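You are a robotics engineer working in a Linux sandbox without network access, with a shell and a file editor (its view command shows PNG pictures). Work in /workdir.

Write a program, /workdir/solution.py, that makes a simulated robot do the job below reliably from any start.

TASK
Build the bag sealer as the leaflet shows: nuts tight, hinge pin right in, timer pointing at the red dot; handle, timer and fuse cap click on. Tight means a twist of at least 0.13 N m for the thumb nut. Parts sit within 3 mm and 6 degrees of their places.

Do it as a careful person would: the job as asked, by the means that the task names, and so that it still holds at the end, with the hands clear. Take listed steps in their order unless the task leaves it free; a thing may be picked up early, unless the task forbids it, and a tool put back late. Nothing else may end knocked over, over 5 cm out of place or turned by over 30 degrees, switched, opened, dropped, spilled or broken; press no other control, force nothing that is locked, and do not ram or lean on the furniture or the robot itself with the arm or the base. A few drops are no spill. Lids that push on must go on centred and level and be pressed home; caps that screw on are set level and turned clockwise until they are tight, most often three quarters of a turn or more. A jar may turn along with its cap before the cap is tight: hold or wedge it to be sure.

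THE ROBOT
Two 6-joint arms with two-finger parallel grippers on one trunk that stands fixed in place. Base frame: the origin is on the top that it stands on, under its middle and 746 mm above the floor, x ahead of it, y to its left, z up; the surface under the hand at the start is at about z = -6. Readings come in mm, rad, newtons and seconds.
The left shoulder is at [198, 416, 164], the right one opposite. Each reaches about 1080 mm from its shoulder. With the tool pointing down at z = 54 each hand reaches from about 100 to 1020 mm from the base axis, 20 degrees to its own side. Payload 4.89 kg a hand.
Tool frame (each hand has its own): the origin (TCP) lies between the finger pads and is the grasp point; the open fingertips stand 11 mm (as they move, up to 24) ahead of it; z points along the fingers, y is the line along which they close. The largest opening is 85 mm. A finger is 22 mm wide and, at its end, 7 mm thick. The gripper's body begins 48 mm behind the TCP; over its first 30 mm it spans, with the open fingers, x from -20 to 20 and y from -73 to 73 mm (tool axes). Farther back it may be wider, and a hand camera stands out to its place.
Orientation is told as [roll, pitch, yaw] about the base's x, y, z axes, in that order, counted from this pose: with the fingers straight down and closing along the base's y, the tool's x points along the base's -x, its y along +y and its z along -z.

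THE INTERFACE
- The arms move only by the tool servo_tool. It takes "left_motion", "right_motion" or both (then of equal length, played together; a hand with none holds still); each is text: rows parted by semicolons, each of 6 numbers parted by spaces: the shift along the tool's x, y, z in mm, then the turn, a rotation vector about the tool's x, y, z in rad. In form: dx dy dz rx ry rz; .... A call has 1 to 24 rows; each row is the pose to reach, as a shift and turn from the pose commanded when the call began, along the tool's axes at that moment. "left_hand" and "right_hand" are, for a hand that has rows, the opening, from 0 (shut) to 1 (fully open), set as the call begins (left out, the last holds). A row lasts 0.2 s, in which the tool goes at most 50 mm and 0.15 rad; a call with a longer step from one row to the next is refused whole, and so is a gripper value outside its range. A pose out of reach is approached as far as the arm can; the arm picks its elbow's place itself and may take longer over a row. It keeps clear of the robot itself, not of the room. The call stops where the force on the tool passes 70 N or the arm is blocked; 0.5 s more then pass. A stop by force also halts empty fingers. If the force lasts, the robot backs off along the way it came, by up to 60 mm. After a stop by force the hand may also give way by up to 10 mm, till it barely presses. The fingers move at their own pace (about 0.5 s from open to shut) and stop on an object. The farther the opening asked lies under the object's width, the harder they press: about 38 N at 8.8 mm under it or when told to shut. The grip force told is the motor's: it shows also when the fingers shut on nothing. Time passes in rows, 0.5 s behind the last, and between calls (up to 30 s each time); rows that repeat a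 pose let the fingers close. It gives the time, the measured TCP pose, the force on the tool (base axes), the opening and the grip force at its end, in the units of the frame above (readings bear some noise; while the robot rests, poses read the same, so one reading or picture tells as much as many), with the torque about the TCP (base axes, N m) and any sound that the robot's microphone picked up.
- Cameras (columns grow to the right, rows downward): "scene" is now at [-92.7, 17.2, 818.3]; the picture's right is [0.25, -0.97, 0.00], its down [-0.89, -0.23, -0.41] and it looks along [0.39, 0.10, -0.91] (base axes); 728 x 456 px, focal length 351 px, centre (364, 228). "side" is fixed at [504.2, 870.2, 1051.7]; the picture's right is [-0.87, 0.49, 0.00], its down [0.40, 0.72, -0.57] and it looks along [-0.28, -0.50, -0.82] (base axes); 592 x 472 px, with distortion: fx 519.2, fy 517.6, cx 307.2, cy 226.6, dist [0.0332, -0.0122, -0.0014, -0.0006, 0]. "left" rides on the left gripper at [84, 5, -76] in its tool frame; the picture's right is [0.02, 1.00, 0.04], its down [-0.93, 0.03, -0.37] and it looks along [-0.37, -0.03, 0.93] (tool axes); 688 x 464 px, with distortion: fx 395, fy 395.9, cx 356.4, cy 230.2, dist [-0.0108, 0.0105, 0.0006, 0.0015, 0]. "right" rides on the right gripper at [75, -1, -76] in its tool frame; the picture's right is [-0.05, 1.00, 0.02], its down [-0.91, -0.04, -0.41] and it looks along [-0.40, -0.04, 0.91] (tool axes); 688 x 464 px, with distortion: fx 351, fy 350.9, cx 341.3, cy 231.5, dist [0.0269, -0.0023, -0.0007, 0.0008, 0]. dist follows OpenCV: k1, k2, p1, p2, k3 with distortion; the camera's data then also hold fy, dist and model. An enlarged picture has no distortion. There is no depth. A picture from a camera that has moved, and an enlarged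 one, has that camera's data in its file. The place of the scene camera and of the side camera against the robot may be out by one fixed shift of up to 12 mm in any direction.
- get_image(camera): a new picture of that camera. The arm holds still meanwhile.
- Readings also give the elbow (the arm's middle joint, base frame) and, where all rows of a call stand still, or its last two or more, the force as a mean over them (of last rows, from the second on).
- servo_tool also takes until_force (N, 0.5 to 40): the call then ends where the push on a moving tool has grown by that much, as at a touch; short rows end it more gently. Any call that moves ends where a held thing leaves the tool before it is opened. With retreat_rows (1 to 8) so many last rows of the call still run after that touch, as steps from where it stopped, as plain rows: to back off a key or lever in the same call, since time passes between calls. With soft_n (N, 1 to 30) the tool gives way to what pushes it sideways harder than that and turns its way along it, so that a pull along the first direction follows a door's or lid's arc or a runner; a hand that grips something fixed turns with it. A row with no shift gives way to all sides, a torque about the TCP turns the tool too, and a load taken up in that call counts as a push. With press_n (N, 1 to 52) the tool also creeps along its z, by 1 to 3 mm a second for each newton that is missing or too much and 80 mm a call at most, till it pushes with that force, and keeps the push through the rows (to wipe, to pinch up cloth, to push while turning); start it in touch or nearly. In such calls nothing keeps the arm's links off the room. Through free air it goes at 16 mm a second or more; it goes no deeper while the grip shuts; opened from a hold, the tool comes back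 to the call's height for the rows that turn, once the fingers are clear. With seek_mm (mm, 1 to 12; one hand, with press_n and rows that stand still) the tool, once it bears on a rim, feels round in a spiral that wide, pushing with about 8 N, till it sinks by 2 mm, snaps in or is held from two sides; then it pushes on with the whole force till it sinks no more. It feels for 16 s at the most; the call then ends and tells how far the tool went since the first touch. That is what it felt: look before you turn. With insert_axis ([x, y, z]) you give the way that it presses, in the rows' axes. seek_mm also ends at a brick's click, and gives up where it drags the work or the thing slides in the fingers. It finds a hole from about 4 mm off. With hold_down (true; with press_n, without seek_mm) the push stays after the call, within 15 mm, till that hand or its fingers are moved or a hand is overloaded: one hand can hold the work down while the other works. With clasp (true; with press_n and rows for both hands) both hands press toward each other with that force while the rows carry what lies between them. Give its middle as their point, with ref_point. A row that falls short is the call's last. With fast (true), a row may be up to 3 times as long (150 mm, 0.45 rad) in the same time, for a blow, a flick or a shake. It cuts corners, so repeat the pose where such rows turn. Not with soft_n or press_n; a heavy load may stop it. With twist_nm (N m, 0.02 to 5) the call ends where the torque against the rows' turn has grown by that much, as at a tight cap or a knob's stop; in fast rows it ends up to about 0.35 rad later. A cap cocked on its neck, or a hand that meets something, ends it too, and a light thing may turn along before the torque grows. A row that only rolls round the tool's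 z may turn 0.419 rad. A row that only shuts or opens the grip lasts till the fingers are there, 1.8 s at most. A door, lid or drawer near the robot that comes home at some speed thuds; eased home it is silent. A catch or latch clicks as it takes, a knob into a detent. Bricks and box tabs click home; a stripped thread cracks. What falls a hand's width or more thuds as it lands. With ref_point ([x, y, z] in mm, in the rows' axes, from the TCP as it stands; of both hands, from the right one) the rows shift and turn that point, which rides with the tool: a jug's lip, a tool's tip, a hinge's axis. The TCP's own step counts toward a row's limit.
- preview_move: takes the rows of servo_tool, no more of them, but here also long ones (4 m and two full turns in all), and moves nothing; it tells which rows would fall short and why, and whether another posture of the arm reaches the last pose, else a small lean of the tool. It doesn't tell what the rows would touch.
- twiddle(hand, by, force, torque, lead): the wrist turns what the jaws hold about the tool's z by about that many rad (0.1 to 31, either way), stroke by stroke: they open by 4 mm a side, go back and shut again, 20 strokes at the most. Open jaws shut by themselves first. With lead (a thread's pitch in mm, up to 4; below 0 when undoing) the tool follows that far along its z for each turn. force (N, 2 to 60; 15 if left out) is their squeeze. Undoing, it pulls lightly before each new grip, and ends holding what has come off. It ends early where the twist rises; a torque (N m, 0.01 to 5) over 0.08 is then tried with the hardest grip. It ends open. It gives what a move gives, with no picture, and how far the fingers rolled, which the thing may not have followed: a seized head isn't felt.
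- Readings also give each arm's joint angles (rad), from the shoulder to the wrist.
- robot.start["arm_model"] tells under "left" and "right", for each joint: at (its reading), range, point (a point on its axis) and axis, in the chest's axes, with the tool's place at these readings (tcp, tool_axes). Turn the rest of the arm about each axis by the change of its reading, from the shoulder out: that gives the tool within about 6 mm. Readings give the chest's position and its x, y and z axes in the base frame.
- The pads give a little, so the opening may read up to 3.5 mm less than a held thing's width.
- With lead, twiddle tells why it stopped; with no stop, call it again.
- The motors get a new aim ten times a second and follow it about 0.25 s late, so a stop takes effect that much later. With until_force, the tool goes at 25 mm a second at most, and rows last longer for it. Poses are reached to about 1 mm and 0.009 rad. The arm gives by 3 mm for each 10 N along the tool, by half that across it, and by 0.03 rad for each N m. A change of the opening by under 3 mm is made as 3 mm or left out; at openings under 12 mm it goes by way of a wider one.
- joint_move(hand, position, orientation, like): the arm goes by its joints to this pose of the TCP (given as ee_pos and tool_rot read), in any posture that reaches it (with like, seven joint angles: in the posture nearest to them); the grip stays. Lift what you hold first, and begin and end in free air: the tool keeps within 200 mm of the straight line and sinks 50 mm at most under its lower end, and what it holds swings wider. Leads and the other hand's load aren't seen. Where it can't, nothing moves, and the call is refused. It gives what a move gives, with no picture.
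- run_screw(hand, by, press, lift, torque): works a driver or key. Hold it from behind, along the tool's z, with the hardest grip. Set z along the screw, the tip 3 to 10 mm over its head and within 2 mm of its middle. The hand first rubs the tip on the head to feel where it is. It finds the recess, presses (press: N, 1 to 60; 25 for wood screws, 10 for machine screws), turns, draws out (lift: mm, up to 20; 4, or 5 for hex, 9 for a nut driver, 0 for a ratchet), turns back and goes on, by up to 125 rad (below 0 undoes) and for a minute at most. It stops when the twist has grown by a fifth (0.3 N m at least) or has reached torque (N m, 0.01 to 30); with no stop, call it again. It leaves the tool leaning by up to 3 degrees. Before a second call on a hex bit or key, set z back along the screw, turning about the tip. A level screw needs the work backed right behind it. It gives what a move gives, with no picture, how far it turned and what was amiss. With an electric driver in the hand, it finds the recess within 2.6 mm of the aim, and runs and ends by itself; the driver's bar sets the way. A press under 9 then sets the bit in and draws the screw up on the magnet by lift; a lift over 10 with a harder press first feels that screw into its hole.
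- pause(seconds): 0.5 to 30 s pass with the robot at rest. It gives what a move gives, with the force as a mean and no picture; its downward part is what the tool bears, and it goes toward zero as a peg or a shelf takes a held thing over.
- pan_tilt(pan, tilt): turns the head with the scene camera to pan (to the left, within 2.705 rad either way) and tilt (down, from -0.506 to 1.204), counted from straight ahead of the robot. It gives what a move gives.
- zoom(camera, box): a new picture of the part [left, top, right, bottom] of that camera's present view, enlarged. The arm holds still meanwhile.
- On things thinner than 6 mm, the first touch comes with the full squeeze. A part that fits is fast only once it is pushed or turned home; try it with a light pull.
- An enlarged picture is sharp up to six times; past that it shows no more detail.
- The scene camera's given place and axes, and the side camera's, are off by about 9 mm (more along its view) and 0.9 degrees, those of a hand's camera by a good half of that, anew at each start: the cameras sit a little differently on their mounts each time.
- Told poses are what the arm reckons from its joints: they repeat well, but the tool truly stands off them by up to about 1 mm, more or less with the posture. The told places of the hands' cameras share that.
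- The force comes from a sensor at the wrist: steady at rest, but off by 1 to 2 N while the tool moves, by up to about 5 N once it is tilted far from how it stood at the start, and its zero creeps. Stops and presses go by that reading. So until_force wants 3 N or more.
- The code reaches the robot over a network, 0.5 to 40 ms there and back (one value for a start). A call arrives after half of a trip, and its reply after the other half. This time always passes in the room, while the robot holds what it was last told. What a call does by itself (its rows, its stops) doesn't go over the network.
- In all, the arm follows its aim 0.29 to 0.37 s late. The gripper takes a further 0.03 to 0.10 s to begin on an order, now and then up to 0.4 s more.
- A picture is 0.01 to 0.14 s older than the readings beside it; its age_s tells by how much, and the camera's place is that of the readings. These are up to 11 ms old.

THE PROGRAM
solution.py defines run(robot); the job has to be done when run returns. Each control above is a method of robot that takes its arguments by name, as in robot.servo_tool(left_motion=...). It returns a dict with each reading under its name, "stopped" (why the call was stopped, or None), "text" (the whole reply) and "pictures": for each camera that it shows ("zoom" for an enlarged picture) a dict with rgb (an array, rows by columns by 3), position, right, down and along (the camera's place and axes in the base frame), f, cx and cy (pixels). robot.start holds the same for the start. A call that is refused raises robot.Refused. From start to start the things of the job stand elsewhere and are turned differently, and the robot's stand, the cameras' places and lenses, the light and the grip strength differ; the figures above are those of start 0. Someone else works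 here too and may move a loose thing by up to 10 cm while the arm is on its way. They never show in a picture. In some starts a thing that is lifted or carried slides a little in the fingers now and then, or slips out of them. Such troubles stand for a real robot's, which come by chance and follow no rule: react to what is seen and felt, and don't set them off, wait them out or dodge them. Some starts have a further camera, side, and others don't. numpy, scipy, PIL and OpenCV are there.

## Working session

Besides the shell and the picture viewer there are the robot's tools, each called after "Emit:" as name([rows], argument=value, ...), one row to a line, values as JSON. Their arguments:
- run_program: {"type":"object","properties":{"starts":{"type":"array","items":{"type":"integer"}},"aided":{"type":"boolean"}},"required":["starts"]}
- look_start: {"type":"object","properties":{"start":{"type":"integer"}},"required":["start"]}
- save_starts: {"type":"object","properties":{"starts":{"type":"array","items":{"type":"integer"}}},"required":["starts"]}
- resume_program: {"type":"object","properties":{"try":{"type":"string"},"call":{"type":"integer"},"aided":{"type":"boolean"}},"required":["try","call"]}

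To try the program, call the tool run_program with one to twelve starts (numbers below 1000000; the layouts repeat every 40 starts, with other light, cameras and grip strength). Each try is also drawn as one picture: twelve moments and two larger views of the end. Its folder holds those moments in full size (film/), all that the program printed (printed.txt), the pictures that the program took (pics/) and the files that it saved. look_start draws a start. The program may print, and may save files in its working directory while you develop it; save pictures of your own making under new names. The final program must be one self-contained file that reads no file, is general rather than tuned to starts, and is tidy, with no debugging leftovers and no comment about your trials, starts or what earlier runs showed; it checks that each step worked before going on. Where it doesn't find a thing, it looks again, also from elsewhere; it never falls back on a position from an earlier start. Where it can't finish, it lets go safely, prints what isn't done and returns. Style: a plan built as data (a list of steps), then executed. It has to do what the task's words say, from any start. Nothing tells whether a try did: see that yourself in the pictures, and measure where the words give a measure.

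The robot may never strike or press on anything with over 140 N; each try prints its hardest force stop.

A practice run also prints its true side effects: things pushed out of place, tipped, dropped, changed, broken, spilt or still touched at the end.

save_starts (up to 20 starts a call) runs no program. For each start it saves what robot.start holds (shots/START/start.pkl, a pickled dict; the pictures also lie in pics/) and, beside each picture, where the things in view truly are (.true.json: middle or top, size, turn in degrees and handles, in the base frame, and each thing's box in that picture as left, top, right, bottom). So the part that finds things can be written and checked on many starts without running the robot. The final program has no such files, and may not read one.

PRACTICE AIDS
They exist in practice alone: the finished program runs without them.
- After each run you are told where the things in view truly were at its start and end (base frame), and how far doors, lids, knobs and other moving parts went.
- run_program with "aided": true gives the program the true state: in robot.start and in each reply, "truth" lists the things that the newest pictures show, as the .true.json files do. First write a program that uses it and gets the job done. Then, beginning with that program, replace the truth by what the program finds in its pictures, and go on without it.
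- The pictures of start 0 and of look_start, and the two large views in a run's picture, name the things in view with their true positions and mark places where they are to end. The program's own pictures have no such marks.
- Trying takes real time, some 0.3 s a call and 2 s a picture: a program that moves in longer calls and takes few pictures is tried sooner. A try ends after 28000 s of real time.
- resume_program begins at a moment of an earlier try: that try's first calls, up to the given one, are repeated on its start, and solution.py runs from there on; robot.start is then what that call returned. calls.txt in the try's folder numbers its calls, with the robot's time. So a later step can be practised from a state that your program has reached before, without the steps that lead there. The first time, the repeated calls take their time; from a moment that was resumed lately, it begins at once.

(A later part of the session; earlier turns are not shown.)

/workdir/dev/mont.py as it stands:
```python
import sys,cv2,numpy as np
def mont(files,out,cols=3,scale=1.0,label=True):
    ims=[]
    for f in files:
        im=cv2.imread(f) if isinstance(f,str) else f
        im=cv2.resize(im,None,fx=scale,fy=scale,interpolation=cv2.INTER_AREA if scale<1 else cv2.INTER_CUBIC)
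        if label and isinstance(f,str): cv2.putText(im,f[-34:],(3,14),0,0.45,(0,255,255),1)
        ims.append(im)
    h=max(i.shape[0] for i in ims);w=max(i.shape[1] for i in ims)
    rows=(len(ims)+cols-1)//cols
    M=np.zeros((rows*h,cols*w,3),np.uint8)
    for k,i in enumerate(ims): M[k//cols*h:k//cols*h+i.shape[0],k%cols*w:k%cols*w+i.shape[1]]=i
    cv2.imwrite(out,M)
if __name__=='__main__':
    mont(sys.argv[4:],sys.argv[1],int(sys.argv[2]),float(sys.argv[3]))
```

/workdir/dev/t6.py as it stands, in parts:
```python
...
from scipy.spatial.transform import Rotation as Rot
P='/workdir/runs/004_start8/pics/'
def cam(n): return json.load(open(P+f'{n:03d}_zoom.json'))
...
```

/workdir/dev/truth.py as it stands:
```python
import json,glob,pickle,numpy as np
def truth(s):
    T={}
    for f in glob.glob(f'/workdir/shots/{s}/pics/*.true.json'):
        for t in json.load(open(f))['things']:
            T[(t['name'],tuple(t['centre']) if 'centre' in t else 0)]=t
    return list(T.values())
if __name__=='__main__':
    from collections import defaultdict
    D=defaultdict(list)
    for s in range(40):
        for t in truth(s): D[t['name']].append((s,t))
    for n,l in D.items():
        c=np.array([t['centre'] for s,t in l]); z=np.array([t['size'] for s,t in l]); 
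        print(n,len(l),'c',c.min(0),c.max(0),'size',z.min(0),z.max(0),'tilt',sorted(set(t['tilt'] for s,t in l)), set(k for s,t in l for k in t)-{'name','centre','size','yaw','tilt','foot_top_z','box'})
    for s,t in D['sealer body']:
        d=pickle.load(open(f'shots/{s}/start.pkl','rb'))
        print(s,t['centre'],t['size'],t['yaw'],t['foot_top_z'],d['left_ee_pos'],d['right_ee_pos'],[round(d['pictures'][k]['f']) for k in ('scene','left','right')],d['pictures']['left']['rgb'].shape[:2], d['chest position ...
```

View /tmp/m.png

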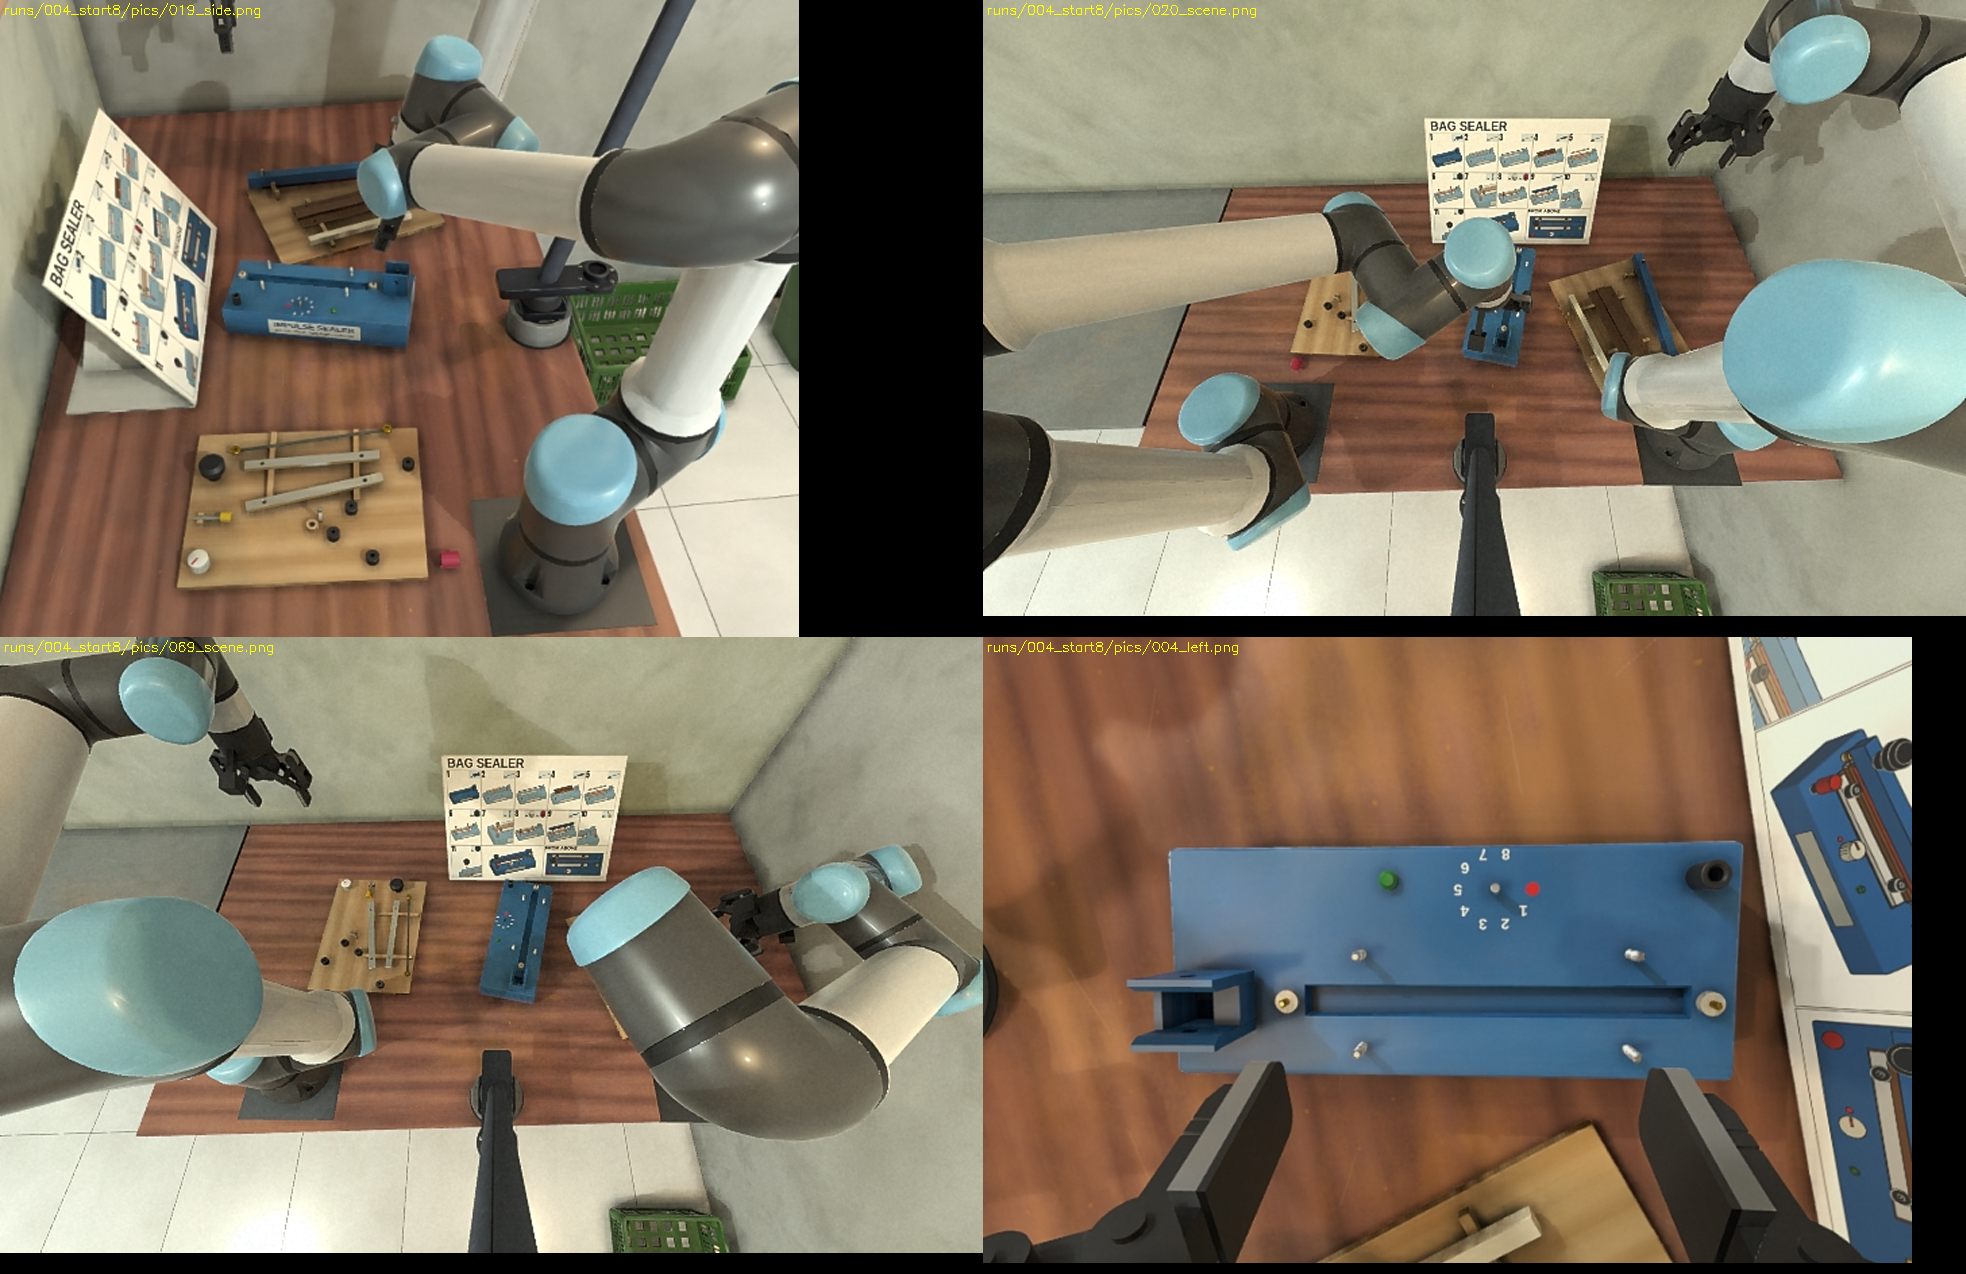

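```bash
mkdir -p /workdir/src; cd /workdir/src; cat > a_geometry.py <<'E'
"""Builds the bag sealer of the leaflet with two arms and their hand cameras.

Parts are found by colour, then placed exactly by fitting edge models to the pictures.
Lengths are in mm, angles in rad; a pose is a 4 x 4 matrix in the base frame.
"""
import itertools
from dataclasses import dataclass, field

import cv2
import numpy as np
from scipy import ndimage
from scipy.spatial import ConvexHull
from scipy.spatial.transform import Rotation

PI = np.pi
EX, EY, EZ = np.eye(3)
HANDS = ("left", "right")
OTHER = {"left": "right", "right": "left"}


class Trouble(Exception):
    """A step has not worked; the message tells what was seen or felt."""


# ---------------------------------------------------------------- geometry

def unit(v):
    v = np.asarray(v, float)
    return v / np.maximum(np.linalg.norm(v, axis=-1, keepdims=True), 1e-9)


def norm(v):
    return np.linalg.norm(v, axis=-1)


def wrap(angle, period=2 * PI):
    return (angle + period / 2) % period - period / 2


def shift(x=0.0, y=0.0, z=0.0):
    pose = np.eye(4)
    pose[:3, 3] = x, y, z
    return pose


def turn(vector):
    pose = np.eye(4)
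    pose[:3, :3] = cv2.Rodrigues(np.asarray(vector, float))[0]
    return pose


def level(place, yaw=0.0):
    return shift(*place) @ turn(yaw * EZ)


def frame(place, x_axis, z_axis):
    """The pose with this z axis whose x axis is as near to x_axis as can be."""
    z = unit(z_axis)
    y = unit(np.cross(z, x_axis))
    pose = shift(*place)
    pose[:3, :3] = np.c_[np.cross(y, z), y, z]
    return pose


def inverse(pose):
    back = np.eye(4)
    back[:3, :3] = pose[:3, :3].T
    back[:3, 3] = -pose[:3, :3].T @ pose[:3, 3]
    return back


def apply(pose, points):
    return np.asarray(points, float) @ pose[:3, :3].T + pose[:3, 3]


def place_of(pose):
    return pose[:3, 3].copy()


def yaw_of(pose):
    return float(np.arctan2(pose[1, 0], pose[0, 0]))


def turn_of(pose):
    return Rotation.from_matrix(pose[:3, :3]).as_rotvec()


def heading(yaw):
    return np.array([np.cos(yaw), np.sin(yaw), 0.0])


def turned_about(pose, point, vector):
    return shift(*point) @ turn(vector) @ shift(*-np.asarray(point)) @ pose


DOWN = np.diag([-1.0, 1.0, -1.0, 1.0])


def tool_pose(place, yaw=0.0, pitch=0.0, roll=0.0):
    return level(place, yaw) @ turn(pitch * EY) @ turn(roll * EX) @ DOWN
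E
cat > b_shapes.py <<'E'
# ---------------------------------------------------------------- shapes

def circle(centre, axis, radius, count):
    """Points on a circle, and the directions from its centre to them."""
    u = unit(np.cross(axis, EX if abs(axis[0]) < 0.9 else EY))
    angle = (np.arange(count) + 0.5) * 2 * PI / count
    out = np.outer(np.cos(angle), u) + np.outer(np.sin(angle), np.cross(axis, u))
    return centre + radius * out, out


def hidden(solids, eye, points, slack=0.25):
    """Which points lie behind one of the convex solids, seen from the eye."""
    gone = np.zeros(len(points), bool)
    rays = points - eye
    for planes in solids:
        start = planes[:, :3] @ eye + planes[:, 3] + slack
        rate = rays @ planes[:, :3].T
        rate[np.abs(rate) < 1e-9] = 1e-9
        cross = -start / rate
        enter = np.where(rate < 0, cross, 0.0).max(1)
        leave = np.where(rate > 0, cross, 1.0).min(1)
        gone |= enter < leave
    return gone


class Shape:
    """Edges, convex solids and coloured spots of a thing, in its own frame."""

    def __init__(self):
        self.lines, self.rings, self.cones = [], [], []
        self.solids, self.corners, self.spots = [], [], []

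    def solid(self, points):
        self.corners += list(points)
        self.solids.append(np.unique(np.round(ConvexHull(points).equations, 5), axis=0))
        return self

    def outline(self, points, closed=True):
        points = np.array(points, float)
        pairs = list(zip(points, np.roll(points, -1, 0)))
        self.lines += pairs if closed else pairs[:-1]
        return self

    def rectangle(self, xs, ys, z):
        return self.outline([(xs[i], ys[j], z) for i, j in ((0, 0), (1, 0), (1, 1), (0, 1))])

    def prism(self, xs, section):
        """A convex section (y, z) drawn out along x."""
        ends = [np.array([(x, y, z) for y, z in section], float) for x in xs]
        self.outline(ends[0]).outline(ends[1])
        self.lines += list(zip(*ends))
        return self.solid(np.vstack(ends))

    def box(self, xs, ys, zs):
        return self.prism(xs, [(ys[i], zs[j]) for i, j in ((0, 0), (1, 0), (1, 1), (0, 1))])

    def ring(self, centre, radius, axis=EZ):
        self.rings.append((np.array(centre, float), axis, radius))
        return self

    def lathe(self, x, y, profile):
        """A convex profile (radius, z) turned about an upright axis."""
        rims = [(np.array([x, y, z], float), radius) for radius, z in profile]
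        for centre, radius in rims:
            self.ring(centre, radius)
        self.cones += [low + high for low, high in zip(rims, rims[1:])]
        return self.solid(np.vstack([circle(c, EZ, r, 16)[0] for c, r in rims]))

    def paint(self, colour, points):
        self.spots += [(colour, np.array(p, float)) for p in points]
        return self

    def edges(self, eye, spacing):
        """Points on all edges and outlines as seen from the eye, and their directions."""
        lines = list(self.lines)
        for low, r0, high, r1 in self.cones:
            away = (eye - low)[:2]
            lean = (r0 + (r1 - r0) * (eye[2] - low[2]) / (high[2] - low[2])) / max(norm(away), 1e-6)
            if abs(lean) < 1:
                for side in (-1, 1):
                    out = heading(np.arctan2(away[1], away[0]) + side * np.arccos(lean))
                    lines.append((low + r0 * out, high + r1 * out))
        points, ways = [], []
        for a, b in lines:
            count = int(round(norm(b - a) / spacing))
            points.append(a + np.outer((np.arange(count) + 0.5) / max(count, 1), b - a))
            ways.append(np.tile(unit(b - a), (count, 1)))
        for centre, axis, radius in self.rings:
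            rim, out = circle(centre, axis, radius, max(10, int(2 * PI * radius / spacing)))
            points.append(rim)
            ways.append(np.cross(axis, out))
        return np.vstack(points), np.vstack(ways)
E
cat > c_views.py <<'E'
# ---------------------------------------------------------------- pictures

def tip_depth(gap):
    """How far the fingertips stand ahead of the TCP at this opening."""
    return 24.3 - 57.0 * (1 - np.sqrt(1 - ((gap / 2 - 5.6) / 57.0) ** 2))


def finger_shape(gap, margin):
    shape = Shape()
    tip = tip_depth(gap)
    for side in (-1, 1):
        for half, inner, outer, top, low in ((11, 0, 7.5, -40, 0), (8, 6, 14, -40, -17), (20, -3, 32, -75, -38)):
            shape.box((-half - margin, half + margin),
                      (side * (gap / 2 + inner - margin), side * (gap / 2 + outer + margin)),
                      (tip + top, tip + low + margin))
    return shape


def sample(image, pixels):
    """The image's colours at these (column, row) places, in an array of the same layout."""
    flat = pixels.reshape(-1, 2).astype(np.float32)
    count = len(flat)
    grid = np.resize(flat, (count // 512 + 1, 512, 2))
    seen = cv2.remap(image, grid, None, cv2.INTER_LINEAR, borderMode=cv2.BORDER_REPLICATE)
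    return seen.reshape(-1, *image.shape[2:])[:count].reshape(*pixels.shape[:-1], *image.shape[2:])


class Lens:
    """A camera's pinhole data and how it truly sits, against where it is told to be."""

    def __init__(self, picture):
        self.focal = np.array([picture["f"], picture.get("fy", picture["f"])], float)
        self.centre = np.array([picture["cx"], picture["cy"]], float)
        self.size = np.array(picture["rgb"].shape[1::-1])
        self.error = np.eye(4)


def told_pose(picture):
    pose = shift(*picture["position"])
    left, _, right = np.linalg.svd(np.c_[picture["right"], picture["down"], picture["along"]])
    pose[:3, :3] = left @ right
    return pose


class View:
    """One picture, free of distortion, with its camera and the things that block its sight."""

    def __init__(self, picture, lens, blinds=()):
        own = Lens(picture)
        self.focal, self.centre, self.size = own.focal, own.centre - 0.5, own.size
        self.lens, self.told, self.blinds = lens, told_pose(picture), list(blinds)
        self.rgb = np.ascontiguousarray(picture["rgb"])
        if "dist" in picture:
            matrix = np.diag([*self.focal, 1.0])
            matrix[:2, 2] = self.centre
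            maps = cv2.initUndistortRectifyMap(matrix, np.array(picture["dist"], float), None, matrix,
                                               tuple(self.size), cv2.CV_32FC1)
            self.rgb = cv2.remap(self.rgb, *maps, cv2.INTER_CUBIC, borderMode=cv2.BORDER_REPLICATE)
        self.blurred = {}

    @property
    def pose(self):
        return self.told @ self.lens.error

    @property
    def eye(self):
        return place_of(self.pose)

    def tones(self, blur):
        """Logarithmic colours, smoothed over about so many pixels."""
        blur = 0.7 * 2 ** max(0, round(float(np.log2(blur / 0.7))))
        if blur not in self.blurred:
            self.blurred[blur] = cv2.GaussianBlur(self.rgb.astype(np.float32), (0, 0), blur)
        return self.blurred[blur]

    def project(self, points):
        local = apply(inverse(self.pose), points)
        return self.centre + self.focal * local[..., :2] / np.maximum(local[..., 2:], 1.0)

    def inside(self, points, margin=3):
        pixels = self.project(points)
        return ((pixels >= margin) & (pixels <= self.size - 1 - margin)).all(-1)

    def sees(self, points, blinds=()):
        seen = self.inside(points)
        for shape, pose, scale in self.blinds + list(blinds):
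            back = inverse(pose)
            seen[seen] = ~hidden(shape.solids, apply(back, self.eye) / scale, apply(back, points[seen]) / scale)
        return seen

    def on_level(self, pixels, z):
        """Where the rays through these pixels meet the height z."""
        flat = (np.asarray(pixels, float) - self.centre) / self.focal
        rays = np.concatenate([flat, np.ones_like(flat[..., :1])], -1) @ self.pose[:3, :3].T
        return self.eye + rays * (z - self.eye[2]) / rays[..., 2:]

    def grain(self, point):
        """The size of a pixel at this point."""
        return norm(point - self.eye) / self.focal[0]


# ---------------------------------------------------------------- edge fitting

@dataclass
class Marks:
    """For points of a model: the edges that one view shows near them."""
    view: View
    local: np.ndarray       # the points, in the model's frame
    normals: np.ndarray     # for each point and edge: the plane through eye and edge, in camera axes
    strength: np.ndarray    # for each point and edge: 0 to 1
    grain: float


def find_marks(view, shape, pose, scale, reach, spacing, blinds=()):
    eye = view.eye
    local, ways = shape.edges(apply(inverse(pose), eye) / scale, spacing)
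    points = apply(pose, local * scale)
    seen = view.sees(points, [(shape, pose, scale), *blinds])
    if seen.sum() < 4:
        return None
    local, points, ways = local[seen], points[seen], ways[seen] @ pose[:3, :3].T
    grain = view.grain(points.mean(0))
    step = max(0.7 * grain, reach / 12)
    offsets = np.arange(-np.ceil(reach / step) - 2, np.ceil(reach / step) + 3) * step
    across = unit(np.cross(points - eye, ways))
    along = np.array([-1, 0, 1])[:, None, None, None] * min(1.5 * step, 0.6) * ways[:, None]
    lines = points[:, None] + offsets[:, None] * across[:, None]
    colours = sample(view.tones(0.8 * step / grain), view.project(lines + along)).mean(0)
    slope = norm(colours[:, 2:] - colours[:, :-2])
    before, here, after = slope[:, :-2], slope[:, 1:-1], slope[:, 2:]
    contrast = here / (np.sqrt(norm(colours[:, 2:-2]) + 30))
    peaks = np.where((here > before) & (here >= after), contrast, 0.0)
    best = np.argsort(-peaks, 1)[:, :3]
    fine = 0.5 * (before - after) / np.minimum(before - 2 * here + after, -1e-6)
    where = np.take_along_axis(offsets[2:-2] + np.clip(fine, -0.5, 0.5) * step, best, 1)
    peaks = np.take_along_axis(peaks, best, 1)
    strength = peaks ** 3 / (peaks ** 3 + 0.6 ** 3) * np.sqrt(peaks / np.maximum(peaks[:, :1], 1e-6))
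    hits = points[:, None] + where[..., None] * across[:, None]
    normals = unit(np.cross(hits - eye, ways[:, None])) @ view.pose[:3, :3]
    return Marks(view, local, normals, strength, grain)


@dataclass
class Fit:
    pose: np.ndarray
    scale: float
    score: float = 0.0      # the share of the model's edges that the pictures show
    count: int = 0          # the edge points in sight
    doubt: np.ndarray = None


def fit_edges(shape, pose, scale, views, slack, reaches=(4, 2, 1, 0.5), spacing=2.0, blinds=(),
              scale_slack=0.0, lenses=(), axes=np.eye(3)):
    """Move the model till its edges lie on those of the pictures.

    slack is how far it may be expected to shift along and to turn about the given axes (0: not at all).
    The seats of the given lenses are fitted along with it.
    """
    prior = np.r_[slack, scale_slack, np.tile([6, 6, 6, 0.015, 0.015, 0.015], len(lenses))].astype(float)
    free = prior > 0
    moved = np.r_[np.zeros(7), *[np.r_[place_of(lens.error), turn_of(lens.error)] for lens in lenses]]
    fit = Fit(pose, scale, doubt=prior)
    for reach in reaches:
        found = [find_marks(v, shape, fit.pose, fit.scale, max(reach, 1.5 * v.grain(place_of(pose))), spacing, blinds)
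                 for v in views]
        found = [marks for marks in found if marks]
        if not found:
            return Fit(pose, scale, doubt=prior)
        for width in (0.7, 0.5, 0.35, 0.25, 0.25):
            rows, misses, weights, support = [], [], [], []
            for marks in found:
                camera = marks.view.pose
                arms = (marks.local * fit.scale) @ fit.pose[:3, :3].T
                rays = (arms + place_of(fit.pose) - place_of(camera)) @ camera[:3, :3]
                miss = np.einsum("nkj,nj->nk", marks.normals, rays)
                sigma = max(width * reach, 0.6 * marks.grain)
                belief = marks.strength * np.exp(-0.5 * (miss / sigma) ** 2)
                normals = marks.normals @ camera[:3, :3].T
                row = np.zeros((*miss.shape, len(prior)))
                row[..., :3] = normals @ axes
                row[..., 3:6] = np.cross(arms[:, None], normals) @ axes
                row[..., 6] = np.einsum("nkj,nj->nk", normals, arms)
                if marks.view.lens in lenses:
                    at = 7 + 6 * list(lenses).index(marks.view.lens)
                    row[..., at:at + 3] = -marks.normals
                    row[..., at + 3:at + 6] = -np.cross(rays[:, None], marks.normals)
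                rows.append(row.reshape(-1, len(prior)))
                misses.append(miss.ravel())
                weights.append((belief / (belief.sum(1, keepdims=True) + 0.15) / (2 * sigma) ** 2).ravel())
                lenient = max(sigma, 0.3)
                support.append((marks.strength * np.exp(-0.5 * (miss / lenient) ** 2)).max(1))
            rows, misses, weights = np.vstack(rows)[:, free], np.concatenate(misses), np.concatenate(weights)
            spread = np.linalg.inv((rows.T * weights) @ rows + np.diag(prior[free] ** -2.0))
            step = np.zeros(len(prior))
            step[free] = -spread @ ((rows.T * weights) @ misses + moved[free] / prior[free] ** 2)
            moved += step
            fit.pose = shift(*axes @ step[:3]) @ turned_about(fit.pose, place_of(fit.pose), axes @ step[3:6])
            fit.scale *= 1 + step[6]
            for lens, seat in zip(lenses, step[7:].reshape(-1, 6)):
                lens.error = lens.error @ shift(*seat[:3]) @ turn(seat[3:])
        support = np.concatenate(support)
        fit.score, fit.count = float(support.mean()), len(support)
        fit.doubt = np.zeros(len(prior))
        fit.doubt[free] = np.sqrt(np.diag(spread))
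    return fit
E
cd ../dev; cat > env.py <<'E'
import glob,json,pickle,os,sys,time
for _f in sorted(glob.glob('/workdir/src/[a-y]_*.py')):
    exec(compile(open(_f).read(),_f,'exec'))
from mont import mont
from truth import truth
np.set_printoptions(precision=2,suppress=True,linewidth=170)
def loadpic(f):
    d=json.load(open(f[:-4]+'.json')); d['rgb']=cv2.imread(f)[...,::-1].copy()
    for k in ('position','right','down','along'): d[k]=np.array(d[k])
    return d
def draw(view,items,k=1.0,spacing=1.0,crop=None):
    im=cv2.resize(view.rgb[...,::-1],None,fx=k,fy=k,interpolation=cv2.INTER_CUBIC)
    allp=[]
    for n,(shape,pose,scale) in enumerate(items):
        loc,_=shape.edges(apply(inverse(pose),view.eye)/scale,spacing)
        P=apply(pose,loc*scale); allp.append(view.project(P)); P=P[view.sees(P,items)]
        for u,v in (view.project(P)+0.5)*k-0.5: cv2.circle(im,(int(u*16),int(v*16)),10,[(0,255,0),(255,0,255),(0,255,255)][n%3],-1,cv2.LINE_AA,4)
    return im
E
cat > meas.py <<'E'
from env import *
def dimfit(maker,par,items,free,reaches=(1,0.6,0.4,0.3),spacing=1.0,verbose=True,sig=1.0):
    """items: list of dict(views,pose,scale,slack,lenses,blinds). alternate pose & dimension fits (joint in pose)"""
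    par=dict(par)
    for reach in reaches:
        shape=maker(par); J=[];E=[];W=[]
        nI=len(items); 
        for ii,it in enumerate(items):
            f=fit_edges(shape,it['pose'],it['scale'],it['views'],it['slack'],(reach,),spacing,it.get('blinds',()),it.get('ss',0),it.get('lenses',()))
            it['pose'],it['scale'],it['score']=f.pose,f.scale,f.score
            alts=[maker({**par,k:par[k]+1e-4}) for k in free]
            for v in it['views']:
                m=find_marks(v,shape,f.pose,f.scale,max(reach,1.5*v.grain(place_of(f.pose))),spacing,it.get('blinds',()))
                if not m: continue
                eye=apply(inverse(f.pose),v.eye)/f.scale
                L,_=shape.edges(eye,spacing); seen=v.sees(apply(f.pose,L*f.scale),[(shape,f.pose,f.scale),*it.get('blinds',())])
                N=m.normals@v.pose[:3,:3].T; X=apply(f.pose,m.local*f.scale)
                miss=np.einsum('nkj,nj->nk',N,X-v.eye); s=max(0.4*reach,0.6*m.grain)
                b=m.strength*np.exp(-.5*(miss/s)**2); w=b/(b.sum(1,keepdims=True)+.15)/(2*s)**2
                cols=[]
                for a in alts:
                    L2=a.edges(eye,spacing)[0]
                    d=((L2-L)/1e-4)[seen] if L2.shape==L.shape else 0*L[seen]
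                    d[norm(d)>10]=0
                    cols.append(np.einsum('nkj,nj->nk',N,d@f.pose[:3,:3].T*f.scale).ravel())
                P=np.zeros((miss.size,6*nI)); P[:,6*ii:6*ii+3]=N.reshape(-1,3); P[:,6*ii+3:6*ii+6]=np.cross((X-place_of(f.pose))[:,None],N).reshape(-1,3)
                J.append(np.c_[np.array(cols).T,P]);E.append(miss.ravel());W.append(w.ravel())
        J=np.vstack(J);E=np.concatenate(E);W=np.concatenate(W)
        pr=np.r_[np.full(len(free),sig),*[np.maximum(it['slack'],1e-6) for it in items]]
        C=np.linalg.inv((J.T*W)@J+np.diag(pr**-2.)); st=-C@((J.T*W)@E)
        for k,d in zip(free,st): par[k]+=d
        for it,s in zip(items,st[len(free):].reshape(-1,6)): it['pose']=shift(*s[:3])@turned_about(it['pose'],place_of(it['pose']),s[3:])
    if verbose: print(', '.join(f'{k}={par[k]:.2f}'+(f'(±{s:.2f})' if s>0.06 else '') for k,s in zip(free,np.sqrt(np.diag(C)))),'| scores',np.array([it['score'] for it in items]))
    return par
def body(p):
    s=Shape(); g=type('o',(),p); top=58; cx=-24; cy=20
    s.box((g.x0,g.x1),(g.y0,g.y1),(0,top))
    s.rectangle((cx-g.chl,cx+g.chl),(cy-g.chw,cy+g.chw),top)
    for i in (-1,1):
        s.lathe(cx+i*110,cy,[(g.br,top),(g.br,g.bz)]).lathe(cx+i*110,cy,[(g.pr,g.bz),(g.pr,g.pz1),(g.pr2,g.pz)])
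        for j in (-1,1): s.lathe(cx+i*g.sx,cy+j*g.sy,[(g.sr,top),(g.sr,g.sz1),(g.sr2,g.sz)])
        s.prism((g.hx0,g.hx1),[(cy+i*y,z) for y,z in ((g.hi,top),(g.ho,top),(g.ho,g.hz),(g.hf,g.hz),(g.hi,g.hz1))])
        s.ring((g.px,cy+i*g.ho,g.pzz),g.phr,EY)
    s.box((g.hx0,g.rx),(cy-g.hi,cy+g.hi),(top,g.rz)).box((g.wx,g.hx1),(cy-g.hi,cy+g.hi),(top,g.wz))
    s.lathe(g.tx,g.ty,[(g.tr,top),(g.tr,g.tz1),(g.tr2,g.tz)]).ring((g.dx,g.ty,g.dz),g.dr)
    s.lathe(g.lx,g.ly,[(g.lr,top),(g.lr,g.lz1),(g.lr2,g.lz)])
    s.lathe(g.fx,g.fy,[(g.fr,top),(g.fr,g.fz1),(g.fr2,g.fz)]).ring((g.fx,g.fy,g.fz),g.fh)
    return s
BP=dict(x0=-150.01,x1=150.02,y0=-62.01,y1=62.03,chl=102.4,chw=8.7,br=6.5,bz=63.01,pr=2,pz1=68.6,pr2=1.2,pz=69.6,sx=70.2,sy=25,sr=2.8,sz1=73.01,sr2=1.6,sz=74.7,hx0=105.3,hx1=145,hi=11,ho=16.7,hf=14,hz=103.1,hz1=97.6,px=125.3,pzz=87.6,phr=3.5,rx=119,rz=76,wx=140,wz=92.1,tx=-24,ty=-39.4,tr=3,tz1=69,tr2=2.2,tz=70,dx=-44,dz=58.4,dr=3.5,lx=31.3,ly=-44.2,lr=5,lz1=61,lr2=2.8,lz=63,fx=-127.3,fy=-44.2,fr=7.5,fz1=74,fr2=6.5,fz=75,fh=4.5)
if __name__=='__main__':
    P='/workdir/runs/004_start8/pics/'
    lens=Lens(loadpic(P+'000_left.png'))
    V=[View(loadpic(P+f'{n:03d}_zoom.png'),lens) for n in (5,6,7,10,11,12,16,17,18)]
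    t=time.time()
    f=fit_edges(body(BP),level([353,-52,-1],np.radians(168)),0.99,V,[20,20,20,0,0,.2],(12,8,5,3,2,1),3,scale_slack=.05,lenses=[lens])
    print(time.time()-t,f.score,f.scale,place_of(f.pose),np.degrees(yaw_of(f.pose)),place_of(lens.error),np.degrees(turn_of(lens.error)),f.doubt)
    it=dict(views=V,pose=f.pose,scale=f.scale,slack=[5,5,5,0.01,0.01,.1],lenses=[lens],ss=.02)
    p=dimfit(body,BP,[it],list(BP),(1.5,1,0.7,0.5,0.4))
    print(it['scale'],place_of(it['pose']),np.degrees(turn_of(it['pose'])),place_of(lens.error),np.degrees(turn_of(lens.error)))
    mont([draw(v,[(body(p),it['pose'],it['scale'])]) for v in V],'/tmp/m.png',3,0.95)
E
python3 meas.py
```

```text
0.6504154205322266 0.5506683309252447 0.8920717053151923 [352.53 -52.11   4.32] 168.34723079667782 [-3.85 -4.13 19.37] [-0.43  0.11  0.3 ] [0.05 0.04 0.22 0.   0.   0.   0.   0.18 0.17 1.07 0.   0.   0.  ]
x0=-149.16(±0.08), x1=148.81(±0.06), y0=-61.94, y1=61.18, chl=101.86, chw=8.77, br=6.03, bz=63.06, pr=2.00, pz1=68.48(±0.12), pr2=1.31(±0.06), pz=70.03(±0.09), sx=70.15, sy=25.14, sr=2.52, sz1=73.03(±0.07), sr2=1.59, sz=74.93(±0.07), hx0=105.49, hx1=144.57, hi=10.62, ho=16.63, hf=13.71, hz=102.72, hz1=96.83(±0.15), px=125.20(±0.13), pzz=86.98(±0.13), phr=3.47(±0.09), rx=119.37(±0.06), rz=75.84(±0.07), wx=139.22(±0.11), wz=93.04(±0.16), tx=-24.25, ty=-39.73, tr=2.68, tz1=69.74(±0.12), tr2=2.45(±0.06), tz=70.31(±0.12), dx=-44.05(±0.07), dz=58.50(±0.10), dr=3.43, lx=30.94, ly=-44.66, lr=5.06, lz1=60.68(±0.09), lr2=3.05(±0.06), lz=62.75(±0.11), fx=-127.11, fy=-44.41, fr=7.01, fz1=74.63(±0.10), fr2=6.58, fz=75.40(±0.06), fh=4.80(±0.06) | scores [0.74]
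0.9288632775031698 [352.74 -51.7    2.7 ] [ -0.14  -0.59 167.92] [-3.76 -5.07  9.37] [-0.61  0.09  0.73]
```

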